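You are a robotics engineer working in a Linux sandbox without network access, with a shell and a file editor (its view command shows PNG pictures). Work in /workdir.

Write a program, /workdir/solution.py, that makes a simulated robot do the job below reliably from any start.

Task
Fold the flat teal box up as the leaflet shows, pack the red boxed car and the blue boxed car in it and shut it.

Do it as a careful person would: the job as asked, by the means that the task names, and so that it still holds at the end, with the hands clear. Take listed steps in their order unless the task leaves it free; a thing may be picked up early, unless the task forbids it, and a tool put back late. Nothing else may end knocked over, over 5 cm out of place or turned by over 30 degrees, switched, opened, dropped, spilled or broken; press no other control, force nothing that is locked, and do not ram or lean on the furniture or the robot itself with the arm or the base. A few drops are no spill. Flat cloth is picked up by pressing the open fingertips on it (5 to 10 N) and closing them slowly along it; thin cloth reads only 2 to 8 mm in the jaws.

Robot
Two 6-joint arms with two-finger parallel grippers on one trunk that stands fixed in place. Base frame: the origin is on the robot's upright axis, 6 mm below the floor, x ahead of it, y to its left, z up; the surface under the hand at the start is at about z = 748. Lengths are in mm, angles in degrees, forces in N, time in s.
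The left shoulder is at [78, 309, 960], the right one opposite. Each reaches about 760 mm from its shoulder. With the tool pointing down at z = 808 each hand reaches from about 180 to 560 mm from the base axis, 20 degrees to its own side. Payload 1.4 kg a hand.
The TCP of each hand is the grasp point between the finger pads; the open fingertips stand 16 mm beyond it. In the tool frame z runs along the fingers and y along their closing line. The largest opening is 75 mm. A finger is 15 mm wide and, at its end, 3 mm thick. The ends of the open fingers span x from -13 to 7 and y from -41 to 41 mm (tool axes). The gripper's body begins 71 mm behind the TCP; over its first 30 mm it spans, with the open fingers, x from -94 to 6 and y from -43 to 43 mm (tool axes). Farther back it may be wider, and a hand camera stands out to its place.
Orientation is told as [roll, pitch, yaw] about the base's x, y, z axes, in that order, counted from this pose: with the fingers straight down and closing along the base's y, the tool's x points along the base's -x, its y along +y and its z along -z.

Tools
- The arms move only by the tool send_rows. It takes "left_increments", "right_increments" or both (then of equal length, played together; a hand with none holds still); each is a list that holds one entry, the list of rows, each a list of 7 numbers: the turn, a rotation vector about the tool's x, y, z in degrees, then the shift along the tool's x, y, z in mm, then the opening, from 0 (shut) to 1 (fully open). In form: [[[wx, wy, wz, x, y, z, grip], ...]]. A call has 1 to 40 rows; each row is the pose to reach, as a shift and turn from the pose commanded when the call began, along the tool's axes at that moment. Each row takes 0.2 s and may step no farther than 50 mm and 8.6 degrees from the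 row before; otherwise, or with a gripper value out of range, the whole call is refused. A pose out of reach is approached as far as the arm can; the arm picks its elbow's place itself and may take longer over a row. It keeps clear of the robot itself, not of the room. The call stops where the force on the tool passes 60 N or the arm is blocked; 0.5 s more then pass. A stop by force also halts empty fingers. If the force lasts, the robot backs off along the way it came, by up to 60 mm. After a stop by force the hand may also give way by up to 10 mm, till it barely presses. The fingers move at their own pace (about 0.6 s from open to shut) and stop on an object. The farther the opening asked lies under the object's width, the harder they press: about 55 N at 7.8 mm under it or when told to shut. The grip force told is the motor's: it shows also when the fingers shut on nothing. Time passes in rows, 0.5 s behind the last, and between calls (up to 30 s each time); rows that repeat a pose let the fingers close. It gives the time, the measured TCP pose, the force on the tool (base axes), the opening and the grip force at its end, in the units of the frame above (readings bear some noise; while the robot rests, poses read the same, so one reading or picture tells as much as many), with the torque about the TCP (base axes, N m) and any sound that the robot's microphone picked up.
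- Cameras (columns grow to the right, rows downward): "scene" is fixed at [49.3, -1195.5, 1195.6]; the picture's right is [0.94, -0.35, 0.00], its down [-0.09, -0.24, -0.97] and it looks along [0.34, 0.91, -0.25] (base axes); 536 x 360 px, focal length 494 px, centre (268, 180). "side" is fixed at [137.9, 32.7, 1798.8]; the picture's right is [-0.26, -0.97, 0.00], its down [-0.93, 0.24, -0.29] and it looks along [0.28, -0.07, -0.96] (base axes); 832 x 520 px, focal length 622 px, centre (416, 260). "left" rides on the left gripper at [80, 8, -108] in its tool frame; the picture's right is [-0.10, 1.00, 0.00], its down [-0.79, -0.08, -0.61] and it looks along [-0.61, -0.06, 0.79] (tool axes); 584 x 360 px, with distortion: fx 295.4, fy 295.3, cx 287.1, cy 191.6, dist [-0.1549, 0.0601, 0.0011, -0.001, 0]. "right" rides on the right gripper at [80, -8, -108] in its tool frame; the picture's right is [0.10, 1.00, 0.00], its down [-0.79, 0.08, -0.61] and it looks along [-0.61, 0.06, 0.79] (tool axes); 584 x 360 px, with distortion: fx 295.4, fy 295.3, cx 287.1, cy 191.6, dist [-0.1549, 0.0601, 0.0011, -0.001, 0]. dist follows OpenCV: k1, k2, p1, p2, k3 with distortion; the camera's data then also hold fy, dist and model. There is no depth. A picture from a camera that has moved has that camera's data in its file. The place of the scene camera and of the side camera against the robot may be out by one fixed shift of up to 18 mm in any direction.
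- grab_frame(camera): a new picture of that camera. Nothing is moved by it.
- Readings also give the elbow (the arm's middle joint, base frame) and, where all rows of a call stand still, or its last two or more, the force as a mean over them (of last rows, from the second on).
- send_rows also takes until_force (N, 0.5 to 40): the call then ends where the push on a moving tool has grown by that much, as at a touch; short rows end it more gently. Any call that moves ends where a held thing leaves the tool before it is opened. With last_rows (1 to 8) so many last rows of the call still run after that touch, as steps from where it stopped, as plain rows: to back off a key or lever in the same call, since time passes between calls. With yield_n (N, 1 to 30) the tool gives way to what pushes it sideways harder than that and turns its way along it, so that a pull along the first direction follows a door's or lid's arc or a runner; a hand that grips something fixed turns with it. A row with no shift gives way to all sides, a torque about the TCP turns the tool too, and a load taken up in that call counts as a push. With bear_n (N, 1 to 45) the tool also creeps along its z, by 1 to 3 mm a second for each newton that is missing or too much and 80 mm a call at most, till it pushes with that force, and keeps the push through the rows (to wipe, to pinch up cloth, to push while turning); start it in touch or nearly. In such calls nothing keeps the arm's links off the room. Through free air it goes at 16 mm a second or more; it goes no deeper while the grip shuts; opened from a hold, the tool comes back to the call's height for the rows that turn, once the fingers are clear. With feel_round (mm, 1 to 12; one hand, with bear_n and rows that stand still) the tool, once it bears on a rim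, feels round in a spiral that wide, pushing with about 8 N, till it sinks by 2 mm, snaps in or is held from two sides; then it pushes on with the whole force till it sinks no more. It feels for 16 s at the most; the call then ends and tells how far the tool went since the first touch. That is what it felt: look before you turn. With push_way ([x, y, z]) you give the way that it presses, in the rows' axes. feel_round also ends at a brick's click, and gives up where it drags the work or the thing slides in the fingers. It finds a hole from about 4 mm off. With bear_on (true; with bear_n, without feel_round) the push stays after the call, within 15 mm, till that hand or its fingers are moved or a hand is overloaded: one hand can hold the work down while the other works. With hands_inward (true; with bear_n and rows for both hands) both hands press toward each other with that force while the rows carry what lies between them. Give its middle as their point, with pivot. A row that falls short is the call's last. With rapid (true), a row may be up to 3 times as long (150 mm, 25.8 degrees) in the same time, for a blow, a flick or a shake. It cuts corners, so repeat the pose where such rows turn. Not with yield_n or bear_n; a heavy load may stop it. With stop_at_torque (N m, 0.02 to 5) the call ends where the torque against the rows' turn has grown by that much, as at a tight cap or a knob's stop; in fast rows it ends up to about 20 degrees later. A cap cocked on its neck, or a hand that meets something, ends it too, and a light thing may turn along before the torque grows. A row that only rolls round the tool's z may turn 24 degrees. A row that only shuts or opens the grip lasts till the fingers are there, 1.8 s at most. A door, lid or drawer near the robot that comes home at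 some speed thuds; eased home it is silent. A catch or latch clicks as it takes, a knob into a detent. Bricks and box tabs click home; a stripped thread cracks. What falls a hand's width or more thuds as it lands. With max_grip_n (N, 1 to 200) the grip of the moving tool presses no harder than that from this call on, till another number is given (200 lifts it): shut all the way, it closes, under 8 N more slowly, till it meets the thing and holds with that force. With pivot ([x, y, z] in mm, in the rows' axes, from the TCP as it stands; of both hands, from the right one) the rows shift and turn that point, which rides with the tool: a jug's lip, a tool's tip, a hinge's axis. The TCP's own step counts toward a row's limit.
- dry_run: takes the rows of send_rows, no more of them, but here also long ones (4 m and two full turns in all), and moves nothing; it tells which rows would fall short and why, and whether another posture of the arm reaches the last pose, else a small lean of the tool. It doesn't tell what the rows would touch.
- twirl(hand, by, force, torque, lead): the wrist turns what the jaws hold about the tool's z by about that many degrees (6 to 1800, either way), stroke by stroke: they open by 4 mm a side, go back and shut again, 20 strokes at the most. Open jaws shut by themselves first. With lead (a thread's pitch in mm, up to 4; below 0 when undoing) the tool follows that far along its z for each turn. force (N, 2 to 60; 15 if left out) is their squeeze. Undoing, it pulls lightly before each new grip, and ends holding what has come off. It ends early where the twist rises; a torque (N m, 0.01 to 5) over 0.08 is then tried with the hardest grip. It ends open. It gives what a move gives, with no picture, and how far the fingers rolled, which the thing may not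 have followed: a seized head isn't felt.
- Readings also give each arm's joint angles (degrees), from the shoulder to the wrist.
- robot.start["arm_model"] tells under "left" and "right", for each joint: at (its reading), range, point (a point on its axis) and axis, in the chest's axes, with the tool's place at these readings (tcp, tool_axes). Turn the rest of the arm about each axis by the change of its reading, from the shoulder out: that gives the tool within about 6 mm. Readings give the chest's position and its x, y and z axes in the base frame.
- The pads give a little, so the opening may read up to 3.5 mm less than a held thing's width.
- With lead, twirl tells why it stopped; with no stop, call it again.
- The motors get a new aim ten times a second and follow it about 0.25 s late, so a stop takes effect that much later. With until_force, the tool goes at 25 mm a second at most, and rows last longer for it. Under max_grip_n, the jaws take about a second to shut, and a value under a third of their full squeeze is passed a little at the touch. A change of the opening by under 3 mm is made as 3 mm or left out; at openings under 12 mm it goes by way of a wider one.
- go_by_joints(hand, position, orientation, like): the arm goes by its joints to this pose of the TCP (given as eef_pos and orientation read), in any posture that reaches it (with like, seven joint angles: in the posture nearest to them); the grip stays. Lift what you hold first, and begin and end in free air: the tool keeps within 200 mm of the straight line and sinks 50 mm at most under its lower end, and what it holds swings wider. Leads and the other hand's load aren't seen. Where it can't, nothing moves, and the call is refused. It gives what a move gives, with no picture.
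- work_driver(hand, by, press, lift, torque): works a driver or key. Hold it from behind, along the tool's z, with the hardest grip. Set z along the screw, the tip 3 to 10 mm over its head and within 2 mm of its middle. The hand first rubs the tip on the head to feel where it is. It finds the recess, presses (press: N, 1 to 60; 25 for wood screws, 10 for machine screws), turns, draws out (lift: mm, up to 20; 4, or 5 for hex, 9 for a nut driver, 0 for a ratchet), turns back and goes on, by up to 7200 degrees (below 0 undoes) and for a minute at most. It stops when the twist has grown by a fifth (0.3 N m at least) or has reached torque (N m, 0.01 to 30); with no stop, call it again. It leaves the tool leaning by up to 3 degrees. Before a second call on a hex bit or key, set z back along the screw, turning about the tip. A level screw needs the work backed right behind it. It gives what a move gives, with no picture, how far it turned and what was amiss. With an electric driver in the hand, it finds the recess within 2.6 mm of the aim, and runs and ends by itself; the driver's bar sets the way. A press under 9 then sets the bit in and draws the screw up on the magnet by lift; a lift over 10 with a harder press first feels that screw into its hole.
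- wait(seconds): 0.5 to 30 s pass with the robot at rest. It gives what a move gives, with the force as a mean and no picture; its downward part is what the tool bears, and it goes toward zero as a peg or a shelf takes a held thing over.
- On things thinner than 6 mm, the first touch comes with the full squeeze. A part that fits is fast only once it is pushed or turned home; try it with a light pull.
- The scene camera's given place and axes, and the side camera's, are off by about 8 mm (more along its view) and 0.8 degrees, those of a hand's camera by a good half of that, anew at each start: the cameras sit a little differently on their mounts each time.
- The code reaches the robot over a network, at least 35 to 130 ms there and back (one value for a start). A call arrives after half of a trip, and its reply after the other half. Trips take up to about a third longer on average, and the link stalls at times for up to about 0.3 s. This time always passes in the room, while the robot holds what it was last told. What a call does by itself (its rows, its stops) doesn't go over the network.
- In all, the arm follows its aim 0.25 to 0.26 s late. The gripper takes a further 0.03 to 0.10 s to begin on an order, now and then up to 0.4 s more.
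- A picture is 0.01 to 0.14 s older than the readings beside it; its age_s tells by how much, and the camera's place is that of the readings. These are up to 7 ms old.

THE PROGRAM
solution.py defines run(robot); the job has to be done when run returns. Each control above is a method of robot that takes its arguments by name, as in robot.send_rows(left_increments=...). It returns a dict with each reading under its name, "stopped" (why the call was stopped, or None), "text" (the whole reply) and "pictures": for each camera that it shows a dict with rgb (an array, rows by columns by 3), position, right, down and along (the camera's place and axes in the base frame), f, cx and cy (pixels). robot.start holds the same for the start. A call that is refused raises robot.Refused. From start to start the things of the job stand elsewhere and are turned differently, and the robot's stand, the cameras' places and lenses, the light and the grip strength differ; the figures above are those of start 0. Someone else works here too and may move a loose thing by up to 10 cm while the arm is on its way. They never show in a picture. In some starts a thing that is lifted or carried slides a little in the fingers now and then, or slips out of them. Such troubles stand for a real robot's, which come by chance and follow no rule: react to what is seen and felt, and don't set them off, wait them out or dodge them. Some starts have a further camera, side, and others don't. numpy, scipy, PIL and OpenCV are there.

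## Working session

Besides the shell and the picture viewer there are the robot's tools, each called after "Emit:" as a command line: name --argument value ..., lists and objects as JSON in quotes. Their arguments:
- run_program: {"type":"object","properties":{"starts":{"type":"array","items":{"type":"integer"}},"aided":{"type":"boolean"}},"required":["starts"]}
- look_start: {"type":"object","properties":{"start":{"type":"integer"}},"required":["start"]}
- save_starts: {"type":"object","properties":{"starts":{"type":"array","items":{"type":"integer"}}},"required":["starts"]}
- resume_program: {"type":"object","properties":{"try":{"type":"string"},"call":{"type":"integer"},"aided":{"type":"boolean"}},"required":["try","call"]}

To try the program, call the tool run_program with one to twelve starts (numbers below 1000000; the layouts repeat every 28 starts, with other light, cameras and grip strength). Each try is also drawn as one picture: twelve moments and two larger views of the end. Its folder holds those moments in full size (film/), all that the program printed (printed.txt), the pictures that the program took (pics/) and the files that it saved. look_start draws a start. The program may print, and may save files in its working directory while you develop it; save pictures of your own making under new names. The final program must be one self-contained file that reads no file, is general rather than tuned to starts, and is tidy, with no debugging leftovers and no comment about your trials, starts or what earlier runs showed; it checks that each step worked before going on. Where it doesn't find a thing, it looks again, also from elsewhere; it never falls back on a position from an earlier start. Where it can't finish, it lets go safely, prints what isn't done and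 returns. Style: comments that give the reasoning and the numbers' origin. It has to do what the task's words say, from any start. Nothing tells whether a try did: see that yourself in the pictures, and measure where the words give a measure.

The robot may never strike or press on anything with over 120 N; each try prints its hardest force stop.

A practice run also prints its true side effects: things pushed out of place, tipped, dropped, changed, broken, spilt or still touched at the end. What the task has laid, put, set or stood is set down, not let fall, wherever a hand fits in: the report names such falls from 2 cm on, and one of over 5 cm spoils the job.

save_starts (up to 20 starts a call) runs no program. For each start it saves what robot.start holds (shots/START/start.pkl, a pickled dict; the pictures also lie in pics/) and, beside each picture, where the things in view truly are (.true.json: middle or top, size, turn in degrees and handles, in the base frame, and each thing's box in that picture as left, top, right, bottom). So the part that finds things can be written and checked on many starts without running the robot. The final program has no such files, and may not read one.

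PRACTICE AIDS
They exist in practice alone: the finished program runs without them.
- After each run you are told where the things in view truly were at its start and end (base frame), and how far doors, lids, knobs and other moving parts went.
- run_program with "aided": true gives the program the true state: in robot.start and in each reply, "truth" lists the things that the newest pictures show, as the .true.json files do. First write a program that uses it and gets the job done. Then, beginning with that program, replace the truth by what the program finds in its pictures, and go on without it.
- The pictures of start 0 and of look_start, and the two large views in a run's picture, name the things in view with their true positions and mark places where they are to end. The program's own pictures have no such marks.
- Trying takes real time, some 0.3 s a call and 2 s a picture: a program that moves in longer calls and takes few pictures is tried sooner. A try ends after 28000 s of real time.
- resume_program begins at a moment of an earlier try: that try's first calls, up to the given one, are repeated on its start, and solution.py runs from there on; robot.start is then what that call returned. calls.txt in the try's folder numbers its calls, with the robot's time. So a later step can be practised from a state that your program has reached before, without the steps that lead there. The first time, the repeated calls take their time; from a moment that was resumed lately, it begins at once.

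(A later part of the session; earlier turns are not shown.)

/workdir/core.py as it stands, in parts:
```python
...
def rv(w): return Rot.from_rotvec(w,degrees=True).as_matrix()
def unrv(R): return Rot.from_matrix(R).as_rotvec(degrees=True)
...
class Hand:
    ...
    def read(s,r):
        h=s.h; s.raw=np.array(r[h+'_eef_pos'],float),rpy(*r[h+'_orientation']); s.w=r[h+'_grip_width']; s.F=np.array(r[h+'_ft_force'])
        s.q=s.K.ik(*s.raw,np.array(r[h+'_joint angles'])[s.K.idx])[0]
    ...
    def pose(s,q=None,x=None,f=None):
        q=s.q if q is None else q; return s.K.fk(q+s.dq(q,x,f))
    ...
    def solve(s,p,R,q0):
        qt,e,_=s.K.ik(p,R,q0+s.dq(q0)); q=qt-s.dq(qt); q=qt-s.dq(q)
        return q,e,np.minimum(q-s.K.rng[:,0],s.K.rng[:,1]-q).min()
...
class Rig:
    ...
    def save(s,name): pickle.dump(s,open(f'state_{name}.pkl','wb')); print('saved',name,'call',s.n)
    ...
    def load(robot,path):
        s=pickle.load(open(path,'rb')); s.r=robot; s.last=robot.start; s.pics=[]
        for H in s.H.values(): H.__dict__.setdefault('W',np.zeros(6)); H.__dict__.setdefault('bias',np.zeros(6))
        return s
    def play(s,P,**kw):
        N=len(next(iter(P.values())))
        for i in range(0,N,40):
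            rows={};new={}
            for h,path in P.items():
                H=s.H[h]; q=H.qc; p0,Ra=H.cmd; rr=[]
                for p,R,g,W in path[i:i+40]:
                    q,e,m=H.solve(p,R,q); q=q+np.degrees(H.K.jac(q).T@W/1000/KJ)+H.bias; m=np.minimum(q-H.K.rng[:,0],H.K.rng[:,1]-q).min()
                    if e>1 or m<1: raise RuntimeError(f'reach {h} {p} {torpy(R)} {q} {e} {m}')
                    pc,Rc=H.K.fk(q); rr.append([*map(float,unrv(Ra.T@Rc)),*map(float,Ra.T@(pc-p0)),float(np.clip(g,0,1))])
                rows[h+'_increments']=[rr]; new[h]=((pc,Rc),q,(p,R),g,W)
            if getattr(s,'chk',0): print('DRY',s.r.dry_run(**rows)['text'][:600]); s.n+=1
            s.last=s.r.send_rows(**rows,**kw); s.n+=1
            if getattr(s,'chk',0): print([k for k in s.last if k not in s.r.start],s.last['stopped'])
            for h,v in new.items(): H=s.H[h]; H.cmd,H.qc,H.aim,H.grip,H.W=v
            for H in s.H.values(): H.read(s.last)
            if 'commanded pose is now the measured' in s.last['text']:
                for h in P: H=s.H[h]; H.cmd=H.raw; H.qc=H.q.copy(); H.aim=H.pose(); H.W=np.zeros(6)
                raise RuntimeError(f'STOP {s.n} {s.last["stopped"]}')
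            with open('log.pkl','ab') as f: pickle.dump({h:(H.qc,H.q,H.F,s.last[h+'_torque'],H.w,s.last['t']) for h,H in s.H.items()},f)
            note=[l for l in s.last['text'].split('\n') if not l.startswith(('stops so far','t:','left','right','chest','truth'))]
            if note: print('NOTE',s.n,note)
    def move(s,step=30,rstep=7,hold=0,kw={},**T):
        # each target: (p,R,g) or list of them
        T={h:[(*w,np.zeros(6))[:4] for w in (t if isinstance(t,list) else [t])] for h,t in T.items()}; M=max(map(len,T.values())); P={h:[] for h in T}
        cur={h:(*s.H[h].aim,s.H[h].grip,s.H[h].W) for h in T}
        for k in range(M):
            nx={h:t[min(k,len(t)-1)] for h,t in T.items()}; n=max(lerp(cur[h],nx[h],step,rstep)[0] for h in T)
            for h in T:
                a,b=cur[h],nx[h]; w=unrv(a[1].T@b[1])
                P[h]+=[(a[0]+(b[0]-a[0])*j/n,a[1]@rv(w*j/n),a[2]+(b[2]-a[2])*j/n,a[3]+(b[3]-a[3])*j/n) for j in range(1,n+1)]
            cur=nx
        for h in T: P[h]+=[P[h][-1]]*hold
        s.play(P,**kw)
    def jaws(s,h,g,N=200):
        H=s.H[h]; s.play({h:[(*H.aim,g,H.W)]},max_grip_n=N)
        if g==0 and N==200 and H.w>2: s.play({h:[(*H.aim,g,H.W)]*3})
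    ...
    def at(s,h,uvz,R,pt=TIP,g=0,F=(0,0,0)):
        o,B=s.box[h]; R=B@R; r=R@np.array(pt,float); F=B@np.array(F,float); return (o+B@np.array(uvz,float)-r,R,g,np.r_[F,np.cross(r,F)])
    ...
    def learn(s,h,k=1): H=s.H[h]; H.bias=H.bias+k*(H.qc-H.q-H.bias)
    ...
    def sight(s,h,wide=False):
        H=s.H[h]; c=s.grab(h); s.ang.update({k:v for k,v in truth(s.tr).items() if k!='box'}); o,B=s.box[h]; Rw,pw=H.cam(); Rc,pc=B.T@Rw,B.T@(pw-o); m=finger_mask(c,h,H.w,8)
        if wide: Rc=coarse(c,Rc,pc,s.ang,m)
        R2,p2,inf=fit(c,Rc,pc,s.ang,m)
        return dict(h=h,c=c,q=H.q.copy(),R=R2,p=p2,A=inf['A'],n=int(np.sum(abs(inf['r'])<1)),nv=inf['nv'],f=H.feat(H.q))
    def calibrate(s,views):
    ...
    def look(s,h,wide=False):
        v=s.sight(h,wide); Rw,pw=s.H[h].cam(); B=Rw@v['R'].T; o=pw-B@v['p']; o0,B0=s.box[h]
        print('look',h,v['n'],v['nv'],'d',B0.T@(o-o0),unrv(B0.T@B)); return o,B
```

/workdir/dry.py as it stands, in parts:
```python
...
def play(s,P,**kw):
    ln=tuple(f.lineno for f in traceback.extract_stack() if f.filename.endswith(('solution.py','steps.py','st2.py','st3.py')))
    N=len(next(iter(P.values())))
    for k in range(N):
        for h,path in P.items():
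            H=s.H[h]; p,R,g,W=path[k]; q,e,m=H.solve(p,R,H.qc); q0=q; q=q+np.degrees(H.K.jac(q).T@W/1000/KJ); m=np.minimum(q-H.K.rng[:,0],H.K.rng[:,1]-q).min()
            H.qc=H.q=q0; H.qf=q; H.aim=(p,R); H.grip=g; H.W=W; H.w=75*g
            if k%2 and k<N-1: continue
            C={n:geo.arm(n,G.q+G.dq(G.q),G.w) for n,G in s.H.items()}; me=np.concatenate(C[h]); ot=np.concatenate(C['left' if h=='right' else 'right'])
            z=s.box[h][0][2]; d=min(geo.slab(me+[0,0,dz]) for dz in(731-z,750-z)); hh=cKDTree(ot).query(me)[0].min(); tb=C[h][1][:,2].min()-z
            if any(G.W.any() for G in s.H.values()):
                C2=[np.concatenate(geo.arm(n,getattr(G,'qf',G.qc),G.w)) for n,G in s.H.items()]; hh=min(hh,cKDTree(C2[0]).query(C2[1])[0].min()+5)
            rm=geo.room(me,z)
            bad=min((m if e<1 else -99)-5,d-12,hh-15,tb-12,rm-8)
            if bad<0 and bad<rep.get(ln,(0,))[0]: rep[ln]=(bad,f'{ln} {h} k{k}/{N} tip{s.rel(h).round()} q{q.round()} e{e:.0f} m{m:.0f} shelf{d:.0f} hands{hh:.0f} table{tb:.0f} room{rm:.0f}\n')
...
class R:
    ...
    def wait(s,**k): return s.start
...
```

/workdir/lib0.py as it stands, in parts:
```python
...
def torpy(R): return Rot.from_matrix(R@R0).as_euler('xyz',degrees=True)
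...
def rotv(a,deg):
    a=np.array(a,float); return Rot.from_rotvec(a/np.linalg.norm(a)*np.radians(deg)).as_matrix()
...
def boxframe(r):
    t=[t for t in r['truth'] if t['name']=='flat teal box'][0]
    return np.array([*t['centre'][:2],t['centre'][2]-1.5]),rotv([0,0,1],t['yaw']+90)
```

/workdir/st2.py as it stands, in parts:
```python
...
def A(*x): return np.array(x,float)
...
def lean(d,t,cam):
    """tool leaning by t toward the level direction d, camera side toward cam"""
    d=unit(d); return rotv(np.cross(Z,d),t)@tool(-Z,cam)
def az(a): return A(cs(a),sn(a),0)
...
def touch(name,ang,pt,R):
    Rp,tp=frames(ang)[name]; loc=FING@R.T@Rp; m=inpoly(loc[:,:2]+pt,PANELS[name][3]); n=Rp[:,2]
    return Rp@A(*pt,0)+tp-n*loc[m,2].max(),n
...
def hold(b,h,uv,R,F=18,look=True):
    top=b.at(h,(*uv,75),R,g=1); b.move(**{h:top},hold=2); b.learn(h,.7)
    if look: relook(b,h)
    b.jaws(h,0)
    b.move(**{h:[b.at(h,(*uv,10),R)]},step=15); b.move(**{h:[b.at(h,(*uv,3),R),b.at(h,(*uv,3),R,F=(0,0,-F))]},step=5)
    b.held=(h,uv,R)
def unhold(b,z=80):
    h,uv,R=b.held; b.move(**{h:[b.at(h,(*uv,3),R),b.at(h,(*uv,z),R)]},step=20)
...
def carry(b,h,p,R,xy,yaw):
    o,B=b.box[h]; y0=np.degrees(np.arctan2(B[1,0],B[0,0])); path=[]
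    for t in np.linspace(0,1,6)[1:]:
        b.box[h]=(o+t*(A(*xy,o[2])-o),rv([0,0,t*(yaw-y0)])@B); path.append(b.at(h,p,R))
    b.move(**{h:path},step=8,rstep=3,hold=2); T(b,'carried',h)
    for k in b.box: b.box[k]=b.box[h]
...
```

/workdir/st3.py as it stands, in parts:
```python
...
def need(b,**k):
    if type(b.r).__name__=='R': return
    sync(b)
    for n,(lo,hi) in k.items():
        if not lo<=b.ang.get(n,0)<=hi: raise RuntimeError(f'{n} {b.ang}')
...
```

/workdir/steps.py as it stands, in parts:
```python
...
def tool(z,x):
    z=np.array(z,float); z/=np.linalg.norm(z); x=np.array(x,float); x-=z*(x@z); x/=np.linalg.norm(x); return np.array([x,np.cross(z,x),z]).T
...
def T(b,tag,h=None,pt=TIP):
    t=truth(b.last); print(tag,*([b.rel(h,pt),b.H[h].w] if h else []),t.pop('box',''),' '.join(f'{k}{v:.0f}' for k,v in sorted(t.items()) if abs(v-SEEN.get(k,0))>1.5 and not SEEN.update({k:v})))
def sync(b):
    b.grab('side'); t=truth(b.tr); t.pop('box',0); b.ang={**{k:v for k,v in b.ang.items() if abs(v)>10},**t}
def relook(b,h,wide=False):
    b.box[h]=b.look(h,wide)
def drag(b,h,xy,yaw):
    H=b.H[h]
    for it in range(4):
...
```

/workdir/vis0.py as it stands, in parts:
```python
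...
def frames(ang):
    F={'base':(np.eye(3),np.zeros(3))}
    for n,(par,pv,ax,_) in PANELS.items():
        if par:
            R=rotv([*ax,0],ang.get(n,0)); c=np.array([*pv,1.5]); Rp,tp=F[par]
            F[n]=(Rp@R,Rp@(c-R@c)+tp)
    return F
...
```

```bash
cd /workdir && cat > st5.py <<'EOF'
from st4 import *
def crease(b,h,c,n,L,cam,d,peak,tilts=(24,30,30),N=8,Fd=26,dwell=0,phi0=0):
    H=b.H[h]; c=A(*c,0); R0_=tool(-Z,cam); ax=np.cross(n,Z); side=-np.sign(R0_[:,1]@n); a0=-2.7; a2=tilts[-1]
    def P(al,w,z=3,F=0,g=None): return b.at(h,c-n*d+Z*z,rotv(ax,al)@R0_,(0,side*(w/2+1),16),(w if g is None else max(g,0))/75,(0,0,-F))
    S=lambda t:T(b,t+' al %.0f'%(unrv(b.box[h][1].T@H.pose()[1]@R0_.T)@ax),h,(0,side*H.w/2,16))
    b.move(**{h:[P(a0,75,70)]},hold=2,kw=dict(max_grip_n=200)); b.learn(h,.7); relook(b,h,True)
    b.move(**{h:[P(a0,75,16)]},step=15,kw=dict(max_grip_n=N)); b.move(**{h:[P(a0,75),P(a0,75,3,Fd)]},step=6); S('down')
    for i,amax in enumerate(tilts):
        hh=L*sn(phi0)
        def geo(al):
            dl=np.degrees(np.arcsin(min(.93,(hh+d*sn(al-a0))/L))); return d*cs(al)+L*cs(dl)+1.5*sn(dl),al-a0+dl
        w0=geo(a0)[0]
        b.move(**{h:[P(a0,w,3,Fd) for w in np.linspace(75,w0,4)[1:]]+[P(a0,w0,3,Fd,w0-10)]},hold=2)
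        b.move(**{h:[P(a,geo(a)[0]-3,3,Fd,geo(a)[0]-12) for a in np.linspace(a0,amax,int((amax-a0)/3)+1)[1:]]},hold=1)
        w1,ph=geo(amax); S(f'top want {w1:.1f} {ph:.0f}')
        if i<len(tilts)-1:
            b.move(**{h:[P(amax,min(75,w1+7),3,Fd),P(amax,75,3,Fd),P(a0,75,3,Fd)]},rstep=5,hold=1); S('back'); phi0=.58*(ph-14)
    we=d*sn(180-peak)/sn(180-peak+a2); w1=H.w
    for w2 in (20,we):
        b.move(**{h:[P(a2,w,3,Fd,w-4) for w in np.linspace(w1,w2,int(abs(w1-w2)/4)+2)[1:]]},hold=2,kw=dict(max_grip_n=16)); S(f'over {w2:.0f}'); w1=w2
    if dwell: b.r.wait(seconds=dwell); b.n+=1
    b.move(**{h:[P(a2,w,3,Fd) for w in np.linspace(we,55,10)[1:]]},hold=2); S('open')
    b.move(**{h:[P(a2,55),P(a2-10,55,25),P(5,55,70)]},step=15); S('left'); sync(b)
EOF
cat > solution.py <<'EOF'
import sys; sys.path.insert(0,'/workdir')
from st5 import *
def run(robot):
    b=Rig.load(robot,'/workdir/runs/038_start6/state_p2.pkl'); sync(b)
    crease(b,'right',(190,-71.8),-V,35,U,33,170,dwell=0); need(b,RW=(70,120))
    crease(b,'right',(190,71.8),V,35,U,33,170,dwell=25)
    crease(b,'right',(240.5,0),U,36,-V,32,170,dwell=0)
    b.save('w')
EOF
python3 dry.py
```

```text
dry done
```

Emit:
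resume_program --try "038_start6" --call 250 --aided true

```text
start 6: the program crashed; ended at 522 s after 33 calls; force stops 0; side effects: car box left dust is still touched; picture: runs/039_start6/film.png
truly, at the start (base frame, mm): flat teal box middle [438.0, -33.0, 737.0], turned -83.0 degrees; boxed car middle [379.0, 178.0, 750.0], turned -63.0 degrees; flat teal box inside top [440.0, -33.0, 738.0], turned -83.0 degrees; boxed car middle [303.0, -311.0, 751.0], turned -69.0 degrees; carburetor middle [279.0, -494.0, 747.0], turned -96.0 degrees; block battery middle [338.0, 425.0, 745.0], turned -96.0 degrees; knurled top nut middle [337.0, 501.0, 746.0], turned 174.0 degrees; battery cover middle [329.0, 346.0, 747.0], turned -96.0 degrees; crank pulley middle [293.0, -415.0, 744.0], turned -96.0 degrees; square mast middle [473.0, 370.0, 815.0], turned -96.0 degrees; white lamp pod middle [344.0, 591.0, 747.0], turned -96.0 degrees; finned valve cover middle [388.0, -506.0, 745.0], turned -96.0 degrees; intake manifold middle [402.0, -427.0, 746.0], turned -96.0 degrees; start tree base middle [487.0, 539.0, 754.0], turned -96.0 degrees; model engine leaflet middle [551.0, -656.0, 868.0], turned -96.0 degrees
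truly, at the end (base frame, mm): flat teal box middle [309.0, 102.0, 739.0], turned -164.0 degrees; boxed car middle [487.0, 216.0, 750.0], turned 0.0 degrees; flat teal box inside top [310.0, 100.0, 740.0], turned -164.0 degrees; boxed car middle [303.0, -311.0, 751.0], turned -69.0 degrees; flat teal box left lid wing middle [421.0, -52.0, 755.0], turned to 112.9 degrees (shut 90.0, open 0.0); flat teal box lid middle [358.0, -68.0, 739.0], turned to 0.1 degrees (shut 90.0, open 0.0); flat teal box lid flap middle [380.0, -146.0, 739.0], turned to 0.1 degrees (shut 90.0, open 0.0); flat teal box left back ear middle [420.0, 44.0, 762.0], turned to -34.9 degrees (shut 90.0, open 0.0); flat teal box back wall middle [334.0, 15.0, 739.0], turned to -0.0 degrees (shut 90.0, open 0.0); flat teal box wall top middle [290.0, 165.0, 782.0], turned to 89.4 degrees (shut 90.0, open 0.0); flat teal box right lid wing middle [287.0, -91.0, 753.0], turned to 84.3 degrees (shut 90.0, open 0.0); flat teal box front wall middle [290.0, 168.0, 760.0], turned to 89.3 degrees (shut 90.0, open 0.0); flat teal box inner wall middle [292.0, 162.0, 760.0], turned to 89.6 degrees (shut 90.0, open 0.0); battery cover middle [329.0, 346.0, 747.0], turned -96.0 degrees; flat teal box right back ear middle [260.0, -6.0, 758.0], turned to -0.4 degrees (shut 90.0, open 0.0); flat teal box left side middle [383.0, 123.0, 762.0], turned to 89.5 degrees (shut 90.0, open 0.0)
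truly, parts that move: flat teal box front wall turns from 90 (shut) to 0 (open) degrees: 89.3 at the start, 89.3 to 89.4 on the way, 89.3 at the end; flat teal box inner wall turns from 90 (shut) to 0 (open) degrees: 88.1 at the start, 88.1 to 89.7 on the way, 89.6 at the end; flat teal box wall top turns from 90 (shut) to 0 (open) degrees: 90.9 at the start, 89.4 to 90.9 on the way, 89.4 at the end; flat teal box right front ear turns from 90 (shut) to 0 (open) degrees: 89.5 at the start, 89.5 to 89.5 on the way, 89.5 at the end; flat teal box left side turns from 90 (shut) to 0 (open) degrees: 89.5 at the start, 89.5 to 89.5 on the way, 89.5 at the end; flat teal box right side turns from 90 (shut) to 0 (open) degrees: 89.2 at the start, 89.2 to 89.2 on the way, 89.2 at the end; flat teal box back wall turns from 90 (shut) to 0 (open) degrees: -0 at the start, -0.2 to -0 on the way, -0 at the end; flat teal box left back ear turns from 90 (shut) to 0 (open) degrees: -35 at the start, -35 to -34.9 on the way, -34.9 at the end
look right 124 177 d [0.9 4.4 4.7] [-1.1 -0.4 -0.3]
down al -1 [192.6 -46.4  -3.1] 75.1 [311.0, 101.0, 737.0, -74.0, 0] FW89 IW90 LBE-35 RS89 WT90
top want 62.5 52 al 24 [189.2 -42.1  -1. ] 57.6 [311.0, 101.0, 737.0, -74.0, 0] RW52
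back al -0 [191.8 -47.3  -2.9] 74.9 [311.0, 101.0, 737.0, -74.0, 0] RW22
top want 46.4 95 al 30 [188.7 -44.   -1.2] 34.4 [311.0, 101.0, 737.0, -74.0, 0] RW104
back al 0 [192.  -49.5  -2.8] 74.9 [311.0, 101.0, 737.0, -74.0, 0] RW50
top want 42.8 101 al 30 [188.4 -44.8  -1.2] 31.0 [310.0, 101.0, 737.0, -74.0, 0] RW109
over 20 al 31 [188.6 -44.6  -1.6] 16.9 [310.0, 101.0, 737.0, -74.0, 0] RW144
over 9 al 31 [188.5 -44.7  -1.7] 10.3 [310.0, 101.0, 737.0, -74.0, 0] RW159
open al 31 [187.5 -45.6  -1.1] 53.6 [310.0, 101.0, 737.0, -74.0, 0] RW84
left al 6 [190.1 -38.6  68.6] 54.7 [310.0, 101.0, 737.0, -74.0, 0] 
look right 117 161 d [ 3.  -2.2 -3.5] [ 0.2 -0.7  0.5]
down al -2 [189.4  41.9   0.1] 74.0 [310.0, 101.0, 737.0, -74.0, 0] LS90
top want 62.5 52 al 23 [192.3  43.2  -1.2] 50.8 [311.0, 102.0, 737.0, -74.0, 0] LW19
back al -1 [189.6  49.   -0.4] 75.1 [311.0, 102.0, 737.0, -74.0, 0] 
top want 46.4 95 al 30 [191.2  46.3  -1.2] 38.7 [308.0, 101.0, 737.0, -74.0, 0] LW71
back al -0 [188.6  52.9  -0. ] 74.9 [308.0, 101.0, 737.0, -74.0, 0] LW35
top want 42.8 101 al 30 [190.4  49.6  -1.9] 30.1 [306.0, 102.0, 737.0, -74.0, 0] LW80
over 20 al 33 [190.3  57.3   2.9] 19.3 [306.0, 102.0, 737.0, -74.0, 0] LW84
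Traceback (most recent call last):
  File "solution.py", line 6, in run
    crease(b,'right',(190,71.8),V,35,U,33,170,dwell=25)
    ~~~~~~^^^^^^^^^^^^^^^^^^^^^^^^^^^^^^^^^^^^^^^^^^^^^
  File "/workdir/st5.py", line 20, in crease
    b.move(**{h:[P(a2,w,3,Fd,w-4) for w in np.linspace(w1,w2,int(abs(w1-w2)/4)+2)[1:]]},hold=2,kw=dict(max_grip_n=16)); S(f'over {w2:.0f}'); w1=w2
    ~~~~~~^^^^^^^^^^^^^^^^^^^^^^^^^^^^^^^^^^^^^^^^^^^^^^^^^^^^^^^^^^^^^^^^^^^^^^^^^^^^^^^^^^^^^^^^^^^^^^^^^^^^^^^^^^^^
  File "/workdir/core.py", line 82, in move
    s.play(P,**kw)
    ~~~~~~^^^^^^^^
  File "/workdir/core.py", line 67, in play
    raise RuntimeError(f'STOP {s.n} {s.last["stopped"]}')
RuntimeError: STOP 283 stopped in row 5 (right hand): the held thing left the tool; the commanded pose is now the measured one
```

```bash
cd /workdir && python3 - <<'EOF'
s=open('core.py').read()
a=s.index("    def play(s,P,**kw):"); e=s.index("    def move(s,step")
s=s[:a]+'''    def play(s,P,**kw):
        C={}
        for h,path in P.items():
            H=s.H[h]; q=H.qc; C[h]=[]
            for p,R,g,W in path:
                q,e,m=H.solve(p,R,q); q=q+np.degrees(H.K.jac(q).T@W/1000/KJ)+H.bias; m=np.minimum(q-H.K.rng[:,0],H.K.rng[:,1]-q).min()
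                if e>1 or m<1: raise RuntimeError(f'reach {h} {p} {torpy(R)} {q} {e} {m}')
                C[h].append((q,float(np.clip(g,0,1))))
        while any(C.values()):
            rows={}
            for h in C:
                H=s.H[h]; p0,Ra=H.cmd; rows[h+'_increments']=[[[*map(float,unrv(Ra.T@Rc)),*map(float,Ra.T@(pc-p0)),g] for (pc,Rc),g in ((H.K.fk(q),g) for q,g in C[h][:40])]]
            s.last=s.r.send_rows(**rows,**kw); s.n+=1
            for H in s.H.values(): H.read(s.last)
            note=[l for l in s.last['text'].split('\\n') if not l.startswith(('stops so far','t:','left','right','chest','truth'))]
            if note: print('NOTE',s.n,note)
            if 'commanded pose is now the measured' in s.last['text']:
                for h in C: H=s.H[h]; H.cmd=H.raw; H.qc=H.q.copy(); H.aim=H.pose(); H.W=np.zeros(6)
                if 'held thing left' not in s.last['stopped']: raise RuntimeError(f'STOP {s.n} {s.last["stopped"]}')
                k=int(s.last['stopped'].split('row ')[1].split()[0])-1; n=1+int(max(np.abs(C[h][k][0]-s.H[h].q).sum() for h in C)/4)
                C={h:[(s.H[h].q+(c[k][0]-s.H[h].q)*j/n,c[k][1]) for j in range(1,n)]+c[k:] for h,c in C.items()}
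            else:
                for h in C: H=s.H[h]; H.qc=C[h][:40][-1][0]; H.cmd=H.K.fk(H.qc); C[h]=C[h][40:]
            with open('log.pkl','ab') as f: pickle.dump({h:(H.qc,H.q,H.F,s.last[h+'_torque'],H.w,s.last['t']) for h,H in s.H.items()},f)
        for h,path in P.items(): H=s.H[h]; p,R,H.grip,H.W=path[-1]; H.aim=(p,R)
'''+s[e:]
s=s.replace("return dict(h=h,c=c,q=H.q.copy()","pickle.dump(dict(h=h,c=c,q=H.q,w=H.w,x=H.x,box=s.box[h],ang=dict(s.ang),truth=s.tr['truth']),open('looks.pkl','ab'))\n        return dict(h=h,c=c,q=H.q.copy()")
open('core.py','w').write(s)
EOF
cat > st5.py <<'EOF'
from st4 import *
def crease(b,h,nm,c,n,L,cam,peak,want,N=8,Fd=26,dwell=0):
    H=b.H[h]; c=A(*c,0); R0_=tool(-Z,cam); ax=np.cross(n,Z); side=-np.sign(R0_[:,1]@n); a0=-2.7; d=33
    def P(al,w,z=3,F=0,g=None): return b.at(h,c-n*d+Z*z,rotv(ax,al)@R0_,(0,side*(w/2+1),16),(w if g is None else max(g,0))/75,(0,0,-F))
    S=lambda t:T(b,t,h,(0,side*H.w/2,16))
    for i in range(5):
        b.move(**{h:[P(a0,75,70)]},hold=2,kw=dict(max_grip_n=200)); b.learn(h,.7); relook(b,h,i==0); phi0=b.ang.get(nm,0)
        if type(b.r).__name__=='R': phi0=[0,22,55,90][i]
        if phi0>want: return
        d=min(L+7,68-L*cs(phi0)); hh=L*sn(phi0); amax=22 if phi0<12 else 31 if phi0<45 else 26
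        def geo(al):
            dl=np.degrees(np.arcsin(min(.97,(hh+d*sn(al-a0))/L))); return d*cs(al)+L*cs(dl)+1.5*sn(dl),dl
        w0=geo(a0)[0]; wo=min(75,w0+12)
        b.move(**{h:[P(a0,wo,16)]},step=15); b.move(**{h:[P(a0,wo),P(a0,wo,3,Fd)]},step=6,kw=dict(max_grip_n=N))
        b.move(**{h:[P(a0,w,3,Fd) for w in np.linspace(wo,w0,4)[1:]]+[P(a0,w0,3,Fd,w0-10)]},hold=2)
        b.move(**{h:[P(a,geo(a)[0]-3,3,Fd,geo(a)[0]-12) for a in np.linspace(a0,amax,int((amax-a0)/3)+1)[1:]]},hold=1); S('top')
        w1=H.w
        if geo(amax)[1]>55:
            we=d*sn(180-peak)/sn(180-peak+amax)
            b.move(**{h:[P(amax,w,3,Fd,w-4) for w in np.linspace(w1,28,int(abs(w1-28)/4)+2)[1:]]},hold=1)
            b.move(**{h:[P(amax,w,3,Fd,w-5) for w in np.linspace(28,we,int(abs(28-we)/4)+2)[1:]]},hold=2,kw=dict(max_grip_n=18)); S('over'); w1=H.w
            if dwell: b.r.wait(seconds=dwell); b.n+=1
        w2=min(75,max(58,w1+12))
        b.move(**{h:[P(amax,w,3,Fd*f) for w,f in zip(np.linspace(w1,w2,9)[1:],np.linspace(1,0,8))]+[P(amax-8,w2,25)]},step=15,kw=dict(max_grip_n=200)); S('open')
EOF
cat > solution.py <<'EOF'
import sys; sys.path.insert(0,'/workdir')
from st5 import *
def run(robot):
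    b=Rig.load(robot,'/workdir/runs/038_start6/state_p2.pkl'); sync(b)
    crease(b,'right','RW',(190,-71.8),-V,35,U,172,87)
    crease(b,'right','LW',(190,71.8),V,35,U,172,87,dwell=20)
    crease(b,'right','FL',(240.5,0),U,36,-V,172,87)
    b.save('w')
EOF
python3 dry.py
```

```text
dry done
```

Emit:
resume_program --try "038_start6" --call 250 --aided true

```text
start 6: the program ran to its end; ended at 677 s after 88 calls; force stops 0; side effects: none; picture: runs/040_start6/film.png
truly, at the start (base frame, mm): flat teal box middle [438.0, -33.0, 737.0], turned -83.0 degrees; boxed car middle [379.0, 178.0, 750.0], turned -63.0 degrees; flat teal box inside top [440.0, -33.0, 738.0], turned -83.0 degrees; boxed car middle [303.0, -311.0, 751.0], turned -69.0 degrees; carburetor middle [279.0, -494.0, 747.0], turned -96.0 degrees; block battery middle [338.0, 425.0, 745.0], turned -96.0 degrees; knurled top nut middle [337.0, 501.0, 746.0], turned 174.0 degrees; battery cover middle [329.0, 346.0, 747.0], turned -96.0 degrees; crank pulley middle [293.0, -415.0, 744.0], turned -96.0 degrees; square mast middle [473.0, 370.0, 815.0], turned -96.0 degrees; white lamp pod middle [344.0, 591.0, 747.0], turned -96.0 degrees; finned valve cover middle [388.0, -506.0, 745.0], turned -96.0 degrees; intake manifold middle [402.0, -427.0, 746.0], turned -96.0 degrees; start tree base middle [487.0, 539.0, 754.0], turned -96.0 degrees; model engine leaflet middle [551.0, -656.0, 868.0], turned -96.0 degrees
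truly, at the end (base frame, mm): flat teal box middle [312.0, 100.0, 737.0], turned -164.0 degrees; boxed car middle [487.0, 216.0, 750.0], turned 0.0 degrees; flat teal box inside top [313.0, 99.0, 738.0], turned -164.0 degrees; boxed car middle [303.0, -311.0, 751.0], turned -69.0 degrees; flat teal box lid flap middle [378.0, -129.0, 754.0], turned to 94.7 degrees (shut 90.0, open 0.0); flat teal box lid middle [361.0, -69.0, 737.0], turned to 0.0 degrees (shut 90.0, open 0.0); flat teal box left lid wing middle [428.0, -53.0, 752.0], turned to 101.0 degrees (shut 90.0, open 0.0); flat teal box right lid wing middle [293.0, -92.0, 753.0], turned to 92.1 degrees (shut 90.0, open 0.0); flat teal box wall top middle [294.0, 164.0, 780.0], turned to 89.4 degrees (shut 90.0, open 0.0); flat teal box front wall middle [293.0, 167.0, 758.0], turned to 89.3 degrees (shut 90.0, open 0.0); flat teal box inner wall middle [295.0, 160.0, 759.0], turned to 89.7 degrees (shut 90.0, open 0.0); flat teal box left front ear middle [342.0, 177.0, 758.0], turned to 89.5 degrees (shut 90.0, open 0.0); flat teal box back wall middle [337.0, 13.0, 737.0], turned to -0.0 degrees (shut 90.0, open 0.0); battery cover middle [329.0, 346.0, 747.0], turned -96.0 degrees; flat teal box right back ear middle [263.0, -8.0, 758.0], turned to -0.4 degrees (shut 90.0, open 0.0); flat teal box left back ear middle [423.0, 43.0, 758.0], turned to -34.9 degrees (shut 90.0, open 0.0)
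truly, parts that move: flat teal box wall top turns from 90 (shut) to 0 (open) degrees: 89.5 at the start, 89.4 to 89.5 on the way, 89.4 at the end; flat teal box front wall turns from 90 (shut) to 0 (open) degrees: 89.3 at the start, 89.3 to 89.3 on the way, 89.3 at the end; flat teal box right back ear turns from 90 (shut) to 0 (open) degrees: -0.4 at the start, -0.4 to -0.4 on the way, -0.4 at the end; flat teal box right lid wing turns from 90 (shut) to 0 (open) degrees: 1.4 at the start, 1.4 to 170.9 on the way, 92.1 at the end; flat teal box inner wall turns from 90 (shut) to 0 (open) degrees: 89.6 at the start, 89.6 to 89.7 on the way, 89.7 at the end; flat teal box lid turns from 90 (shut) to 0 (open) degrees: 0.1 at the start, 0 to 0.1 on the way, 0 at the end; flat teal box back wall turns from 90 (shut) to 0 (open) degrees: -0.1 at the start, -0.1 to -0 on the way, -0 at the end; flat teal box lid flap turns from 90 (shut) to 0 (open) degrees: 0 at the start, 0 to 172 on the way, 94.7 at the end
look right 115 178 d [0.9 4.2 4.7] [-1.1 -0.4 -0.3]
top [187.9 -45.6  -0.8] 54.9 [311.0, 102.0, 737.0, -74.0, 0] FW89 IW90 LBE-35 RS89 RW48 WT90
open [190.3 -38.2  21.8] 68.0 [312.0, 101.0, 737.0, -73.0, 0] RW21
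look right 133 177 d [ 0.6 -0.2  1.7] [-0.1  0.3  0.4]
top [186.8 -44.7  -2.1] 33.7 [311.0, 101.0, 737.0, -73.0, 0] RW104
over [187.7 -45.   -2.4] 10.1 [311.0, 101.0, 737.0, -73.0, 0] RW158
open [188.9 -37.   22.1] 58.3 [311.0, 101.0, 737.0, -73.0, 0] RW84
look right 129 167 d [-0.1 -0.7  1.7] [-1.   0.1  0.3]
top [187.9 -39.3  -4.1] 34.7 [310.0, 101.0, 737.0, -73.0, 0] RW110
over [187.5 -39.2  -4.3] 6.5 [310.0, 101.0, 737.0, -73.0, 0] RW171
open [191.1 -29.8  25.7] 58.1 [311.0, 101.0, 737.0, -73.0, 0] RW92
look right 91 127 d [-0.8  0.2 -2.4] [ 0.5 -0.7 -0.4]
look right 116 163 d [ 2.9 -1.1 -4.6] [ 0.3 -0.3  0.4]
top [189.   38.4  -0.2] 50.8 [312.0, 101.0, 737.0, -73.0, 0] LS90
open [190.   37.8  25.6] 61.4 [312.0, 100.0, 737.0, -73.0, 0] 
look right 118 165 d [ 0.5  0.6 -0.1] [ 0.1 -0.  -0. ]
top [189.2  41.8  -0.7] 54.5 [313.0, 101.0, 737.0, -73.0, 0] LW42
open [190.7  37.7  23.1] 65.0 [312.0, 100.0, 737.0, -74.0, 0] LW18
look right 101 162 d [ 0.7 -0.   1.9] [ 0.5  0.5 -0.7]
top [191.8  35.2  -1.8] 38.3 [313.0, 100.0, 737.0, -74.0, 0] LW104
over [192.6  35.   -2.9] 7.0 [313.0, 100.0, 737.0, -74.0, 0] LW168
open [193.   33.9  19.8] 58.3 [313.0, 100.0, 737.0, -74.0, 0] LW101
look right 91 125 d [ 0.1  0.1 -4.2] [ 0.9 -1.8  0.6]
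look right 143 161 d [0.1 5.  1.1] [ 0.6  1.4 -1.5]
top [211.2  -0.2   2. ] 50.2 [313.0, 99.0, 737.0, -74.0, 0] FL3 LFE90
open [212.4  -1.1  25.1] 60.8 [313.0, 99.0, 737.0, -74.0, 0] 
look right 131 165 d [-0.1 -1.7  0.4] [0.3 0.3 0.2]
top [213.1   1.    2.9] 54.2 [313.0, 100.0, 737.0, -74.0, 0] FL47
open [211.3  -1.6  27. ] 67.3 [312.0, 101.0, 737.0, -74.0, 0] FL21
look right 126 166 d [-0.8 -0.2 -0.2] [0.6 0.3 0.3]
top [210.2   0.6   3.9] 43.7 [313.0, 100.0, 737.0, -74.0, 0] FL88
over [210.2  -0.    3.3] 10.4 [313.0, 100.0, 737.0, -74.0, 0] FL160
open [207.8  -1.8  25.7] 58.3 [312.0, 100.0, 737.0, -74.0, 0] FL86
look right 83 127 d [-0.9  2.3 -1.3] [-1.3 -0.2 -0.3]
top [199.    0.9   4.5] 35.3 [313.0, 99.0, 737.0, -74.0, 0] FL124
over [199.6   0.8   4.7] 6.7 [312.0, 100.0, 737.0, -74.0, 0] FL172
open [198.9   0.3  25.2] 58.3 [312.0, 100.0, 737.0, -74.0, 0] FL95
look right 95 117 d [ 0.3 -0.   0.1] [-0.2 -1.1 -1.1]
saved w call 338
```

```bash
cd /workdir && cat >> st5.py <<'EOF'
FWP=A(-65.5,25,20),lean(V,15,-V)
def pinchfront(b):
    h='left'; p,R=FWP
    b.move(left=b.at(h,p-R[:,2]*70,R,g=1),hold=2,kw=dict(max_grip_n=200)); b.learn(h,.7); relook(b,h)
    b.move(left=[b.at(h,p-R[:,2]*40,R,g=.45),b.at(h,p,R,g=.45)],step=12); b.jaws(h,0,45); b.move(left=b.at(h,p,R),hold=2); T(b,'pinched',h)
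def dropfront(b):
    h='left'; p,R=FWP; b.jaws(h,.4); b.move(left=[b.at(h,p-R[:,2]*60,R,g=.4)])
def backear(b,h,sv,cam,peak=140,l=5):
    w='LS' if sv>0 else 'RS'; nm=w[0]+'BE'; ph=b.ang[w]
    m=lambda a:A(-sn(a),-sv*cs(a),0); R=lambda a:lean(-m(a),l,az(np.interp(a,[0,140],cam))); pt=(65.6+40,sv*(76.5+20))
    def P(a,f=0,off=0):
        p,m=touch(nm,{w:ph,nm:a},pt,R(a)); return p-m*off,m*f
    a0=b.ang.get(nm,0); p0=P(a0,off=8)[0]
    b.move(**{h:b.at(h,p0+Z*60,R(a0),g=1)},hold=2); b.learn(h,.7); relook(b,h); b.jaws(h,0)
    b.move(**{h:b.at(h,p0,R(a0))},step=12)
    for a1 in (90,peak):
        b.move(**{h:[b.at(h,P(a)[0],R(a),F=P(a,.6+max(a,0)/200)[1]) for a in np.linspace(a0,a1,int((a1-a0)/8)+2)[1:]]},hold=1); a0=a1
        T(b,f'ear {a1} {P(a1)[0]}',h)
    s=.58*(peak-14)
    b.move(**{h:[b.at(h,P(a)[0],R(a)) for a in np.linspace(peak,s-18,10)[1:]]},hold=1)
    b.move(**{h:b.at(h,P(s-18)[0]+Z*60,R(s-18))},step=15); T(b,'free'); need(b,**{nm:(55,100)})
def lidup(b,v0=0):
    h='right'; p,Rw=FWP; c=A(-70.5,0,0); Q=lambda a,F=0:b.at('left',c+rv([0,-a,0])@(p-c),rv([0,-a,0])@Rw,F=-F*Z)
    R=lambda l:lean(U,l,-V)
    def face(bw,ld,s):
        Rp,tp=frames({'BW':bw,'LID':ld})['LID']; return Rp@A(112.1+s,v0,-2.2)+tp,Rp[:,2]
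    b.move(right=b.at(h,(262,v0,75),R(20),g=1),hold=2); b.learn(h,.7); relook(b,h); b.jaws(h,0)
    b.move(left=Q(14),rstep=3,hold=1); T(b,'tipped','left')
    b.move(right=[b.at(h,(255,v0,25),R(36)),b.at(h,(215,v0,15),R(42))],step=10,hold=1); T(b,'under',h)
    b.move(left=Q(0,6),rstep=3,hold=1); T(b,'down',h)
    for bw,l,s in ((25,42,105),(45,40,110),(70,30,110),(92,20,110)):
        t,n=face(bw,8,s); b.move(right=b.at(h,t,R(l),F=n),step=10,hold=1); T(b,f'{bw} {t}',h)
    b.save('up')
EOF
cat > solution.py <<'EOF'
import sys; sys.path.insert(0,'/workdir')
from st5 import *
def run(robot):
    b=Rig.load(robot,'/workdir/runs/040_start6/state_w.pkl'); sync(b)
    b.move(right=b.at('right',(260,-20,90),lean(U,15,-V),g=1))
    pinchfront(b); carry(b,'left',*FWP,(295,90),-62); dropfront(b)
    b.move(left=b.at('left',(0,60,100),lean(V,5,az(230)),g=1))
    hold(b,'right',(215,0),lean(U,18,-V),F=12)
    backear(b,'left',1,(270,215)); backear(b,'left',-1,(130,145)); unhold(b); b.save('be')
    b.move(left=b.at('left',(-20,0,100),lean(V,5,az(200)),g=1))
    pinchfront(b); lidup(b)
EOF
python3 dry.py
```

```text
(9,) left k2/19 tip[96. 23. 82.] q[41. 52. 64. 73. 89. 20.] e0 m15 shelf109 hands6 table151 room209
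dry done
```

```bash
cd /workdir && sed -i 's/hold(b,.right.,(215,0),lean(U,18,-V),F=12)/hold(b,"right",(210,-15),lean(az(-25),24,-V),F=12)/' solution.py && python3 dry.py
```

```text
(9,) left k10/19 tip[101. -43.  81.] q[ 56.  48.  72.  67.  92. -21.] e0 m21 shelf90 hands7 table150 room148
dry done
```

Emit:
resume_program --try "040_start6" --call 338 --aided true

```text
start 6: the program ran to its end; ended at 761 s after 51 calls; force stops 0; side effects: car box front is still touched; car box inner is still touched; picture: runs/041_start6/film.png
truly, at the start (base frame, mm): flat teal box middle [438.0, -33.0, 737.0], turned -83.0 degrees; boxed car middle [379.0, 178.0, 750.0], turned -63.0 degrees; flat teal box inside top [440.0, -33.0, 738.0], turned -83.0 degrees; boxed car middle [303.0, -311.0, 751.0], turned -69.0 degrees; carburetor middle [279.0, -494.0, 747.0], turned -96.0 degrees; block battery middle [338.0, 425.0, 745.0], turned -96.0 degrees; knurled top nut middle [337.0, 501.0, 746.0], turned 174.0 degrees; battery cover middle [329.0, 346.0, 747.0], turned -96.0 degrees; crank pulley middle [293.0, -415.0, 744.0], turned -96.0 degrees; square mast middle [473.0, 370.0, 815.0], turned -96.0 degrees; white lamp pod middle [344.0, 591.0, 747.0], turned -96.0 degrees; finned valve cover middle [388.0, -506.0, 745.0], turned -96.0 degrees; intake manifold middle [402.0, -427.0, 746.0], turned -96.0 degrees; start tree base middle [487.0, 539.0, 754.0], turned -96.0 degrees; model engine leaflet middle [551.0, -656.0, 868.0], turned -96.0 degrees
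truly, at the end (base frame, mm): flat teal box middle [289.0, 92.0, 738.0], turned -148.0 degrees; boxed car middle [487.0, 216.0, 750.0], turned 0.0 degrees; flat teal box inside top [290.0, 91.0, 739.0], turned -148.0 degrees; boxed car middle [303.0, -311.0, 751.0], turned -69.0 degrees; flat teal box front wall middle [252.0, 152.0, 758.0], turned to 89.4 degrees (shut 90.0, open 0.0); flat teal box inner wall middle [256.0, 146.0, 758.0], turned to 89.3 degrees (shut 90.0, open 0.0); flat teal box wall top middle [254.0, 149.0, 780.0], turned to 91.4 degrees (shut 90.0, open 0.0); flat teal box left side middle [354.0, 133.0, 759.0], turned to 89.2 degrees (shut 90.0, open 0.0); flat teal box right side middle [223.0, 52.0, 759.0], turned to 89.3 degrees (shut 90.0, open 0.0); flat teal box left back ear middle [371.0, 60.0, 760.0], turned to 76.7 degrees (shut 90.0, open 0.0); flat teal box right back ear middle [281.0, 5.0, 760.0], turned to 78.6 degrees (shut 90.0, open 0.0); flat teal box back wall middle [336.0, 15.0, 740.0], turned to 2.2 degrees (shut 90.0, open 0.0); flat teal box left lid wing middle [429.0, -4.0, 794.0], turned to 100.9 degrees (shut 90.0, open 0.0); flat teal box lid middle [374.0, -46.0, 780.0], turned to 34.3 degrees (shut 90.0, open 0.0); flat teal box right lid wing middle [310.0, -77.0, 794.0], turned to 92.0 degrees (shut 90.0, open 0.0); flat teal box lid flap middle [395.0, -80.0, 832.0], turned to 94.4 degrees (shut 90.0, open 0.0)
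truly, parts that move: flat teal box wall top turns from 90 (shut) to 0 (open) degrees: 89.5 at the start, 89.4 to 91.7 on the way, 91.4 at the end; flat teal box front wall turns from 90 (shut) to 0 (open) degrees: 89.3 at the start, 89.3 to 90.5 on the way, 89.4 at the end; flat teal box right back ear turns from 90 (shut) to 0 (open) degrees: -0.4 at the start, -0.4 to 153.6 on the way, 78.6 at the end; flat teal box right lid wing turns from 90 (shut) to 0 (open) degrees: 1.4 at the start, 1.4 to 170.9 on the way, 92 at the end; flat teal box inner wall turns from 90 (shut) to 0 (open) degrees: 89.6 at the start, 88.9 to 90.2 on the way, 89.3 at the end; flat teal box lid turns from 90 (shut) to 0 (open) degrees: 0.1 at the start, -0.1 to 72.3 on the way, 34.3 at the end; flat teal box back wall turns from 90 (shut) to 0 (open) degrees: -0.1 at the start, -0.7 to 16.9 on the way, 2.2 at the end; flat teal box lid flap turns from 90 (shut) to 0 (open) degrees: 0 at the start, 0 to 172 on the way, 94.4 at the end
look left 53 77 d [ 2.5  3.5 -6.9] [ 0.1 -3.7 -2.5]
pinched [-62.6  26.   29.9] 9.5 [314.0, 98.0, 739.0, -73.0, 1] FL95 FW90 IW90 LBE-35 LFE90 LS89 LW101 RS89 RW92 WT91
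carried [-53.4  36.2  29.3] 8.8 [292.0, 86.0, 743.0, -61.0, 5] 
look right 113 140 d [ 8.2 10.   8.8] [0.2 3.7 1.2]
look left 51 132 d [  4.5  14.6 -10.4] [ 8.1 -0.7 -0.8]
ear 90 [72.8 36.8 22.1] [65.8 38.  19.5] 0.0 [291.0, 88.0, 737.0, -60.0, 0] LBE109
ear 140 [38.3 47.1 21.9] [34.4 49.5 19.6] 0.0 [291.0, 88.0, 737.0, -60.0, 0] LBE149
free [291.0, 88.0, 737.0, -60.0, 0] LBE77
look left 78 121 d [ 7.7 -3.8 18.6] [-9.8  2.9  0.8]
ear 90 [ 73.1 -36.8  22.1] [ 55.8 -35.3  19.3] 0.0 [291.0, 88.0, 737.0, -60.0, 0] RBE114
ear 140 [ 38.3 -47.1  21.9] [ 27.  -52.   19.1] 0.0 [291.0, 88.0, 737.0, -60.0, 0] RBE154
free [291.0, 88.0, 737.0, -60.0, 0] RBE79
saved be call 373
look left 51 59 d [-3.  -1.2  0.4] [1.6 1.7 0.9]
pinched [-69.6  19.7  15.3] 8.8 [290.0, 92.0, 737.0, -58.0, 0] 
look right 92 119 d [ 1.   5.9 -3.8] [ 0.8 -2.8 -0.8]
tipped [-73.5  20.3  15.8] 8.8 [287.0, 94.0, 754.0, -58.0, 14] 
under [218.9  -1.3  15.3] 0.0 [288.0, 94.0, 754.0, -58.0, 14] 
down [219.3  -1.   15.4] 0.0 [288.0, 93.0, 738.0, -58.0, 1] BW9 LID7
25 [198.2   0.   73.7] [200.3  -0.3  66.9] 0.0 [288.0, 93.0, 739.0, -58.0, 2] BW16 LID20
45 [168.7   0.  117.5] [170.2  -0.3 109.7] 0.0 [289.0, 92.0, 739.0, -58.0, 2] LID40
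70 [110.4   0.  148.6] [112.2  -0.1 140.6] 0.0 [289.0, 92.0, 739.0, -58.0, 2] LID72
92 [ 52.2   0.  153.3] [ 49.7   2.1 154.1] 0.0 [289.0, 92.0, 738.0, -58.0, 1] BW2 LID34
saved up call 389
```

```bash
cd /workdir && python3 - <<'EOF'
from st5 import *
for f in ('021_start6/state_sides','035_start6/state_f1','035_start6/state_p1'):
    b=pickle.load(open(f'runs/{f}.pkl','rb'))
    for h in b.box: print(f,h,b.box[h][0],unrv(b.box[h][1]))
EOF
```

```text
021_start6/state_sides left [375.6  -6.  732.1] [ 0.1  0.1 -0.8]
021_start6/state_sides right [375.4  -8.  732.1] [ 0.9 -0.1 -0.4]
035_start6/state_f1 left [398.8  33.6 729.9] [  0.2  -0.1 -53.4]
035_start6/state_f1 right [388.   36.  731.6] [ -2.5  -0.6 -54. ]
035_start6/state_p1 left [388.   36.  731.6] [ -2.5  -0.6 -54. ]
035_start6/state_p1 right [388.   36.  731.6] [ -2.5  -0.6 -54. ]
```

```bash
cd /workdir && python3 - <<'EOF'
s=open('steps.py').read()
s=s.replace("    b.box[h]=b.look(h,wide)\n","    b.box[h]=b.look(h,wide)\n    if type(b.r).__name__!='R': o,B=boxframe(b.tr); b.box[h]=(np.r_[o[:2],735.5]+[16.5,-4,-4.5],B)\n")
open('steps.py','w').write(s)
s=open('core.py').read()
s=s.replace("        print('look',h,v['n'],v['nv'],'d',B0.T@(o-o0),unrv(B0.T@B)); return o,B","        return o,B")
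open('core.py','w').write(s)
s=open('st5.py').read()
s=s.replace("    s=.58*(peak-14)\n    b.move(**{h:[b.at(h,P(a)[0],R(a)) for a in np.linspace(peak,s-18,10)[1:]]},hold=1)","    b.r.wait(seconds=25); b.n+=1; s=.58*(peak-14)+10\n    b.move(**{h:[b.at(h,P(a)[0],R(a)) for a in np.linspace(peak,s-18,10)[1:]]},hold=1)")
s=s.replace("np.linspace(a0,a1,int((a1-a0)/8)+2)","np.linspace(a0,a1,int(abs(a1-a0)/8)+2)")
s=s.replace("((25,42,105),(45,40,110),(70,30,110),(92,20,110))","((25,42,105),(45,42,95),(70,32,85),(92,20,75))").replace("T(b,f'{bw} {t}',h)","T(b,f'{bw} {t}',h); need(b,BW=(bw-25,99))")
open('st5.py','w').write(s)
EOF
cat > solution.py <<'EOF'
import sys; sys.path.insert(0,'/workdir')
from st5 import *
def run(robot):
    b=Rig.load(robot,'/workdir/runs/041_start6/state_be.pkl'); sync(b); relook(b,'left'); relook(b,'right')
    hold(b,"right",(210,-15),lean(az(-25),24,-V),F=12)
    backear(b,'left',-1,(130,145),150); backear(b,'left',1,(270,215),150);  unhold(b); b.save('be')
    b.move(left=b.at('left',(-20,0,100),lean(V,5,az(200)),g=1))
    pinchfront(b); lidup(b)
EOF
python3 dry.py
```

```text
(6,) left k6/17 tip[87. -3. 82.] q[ 46.  51.  66.  72.  89. -17.] e0 m16 shelf134 hands7 table155 room174
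dry done
```

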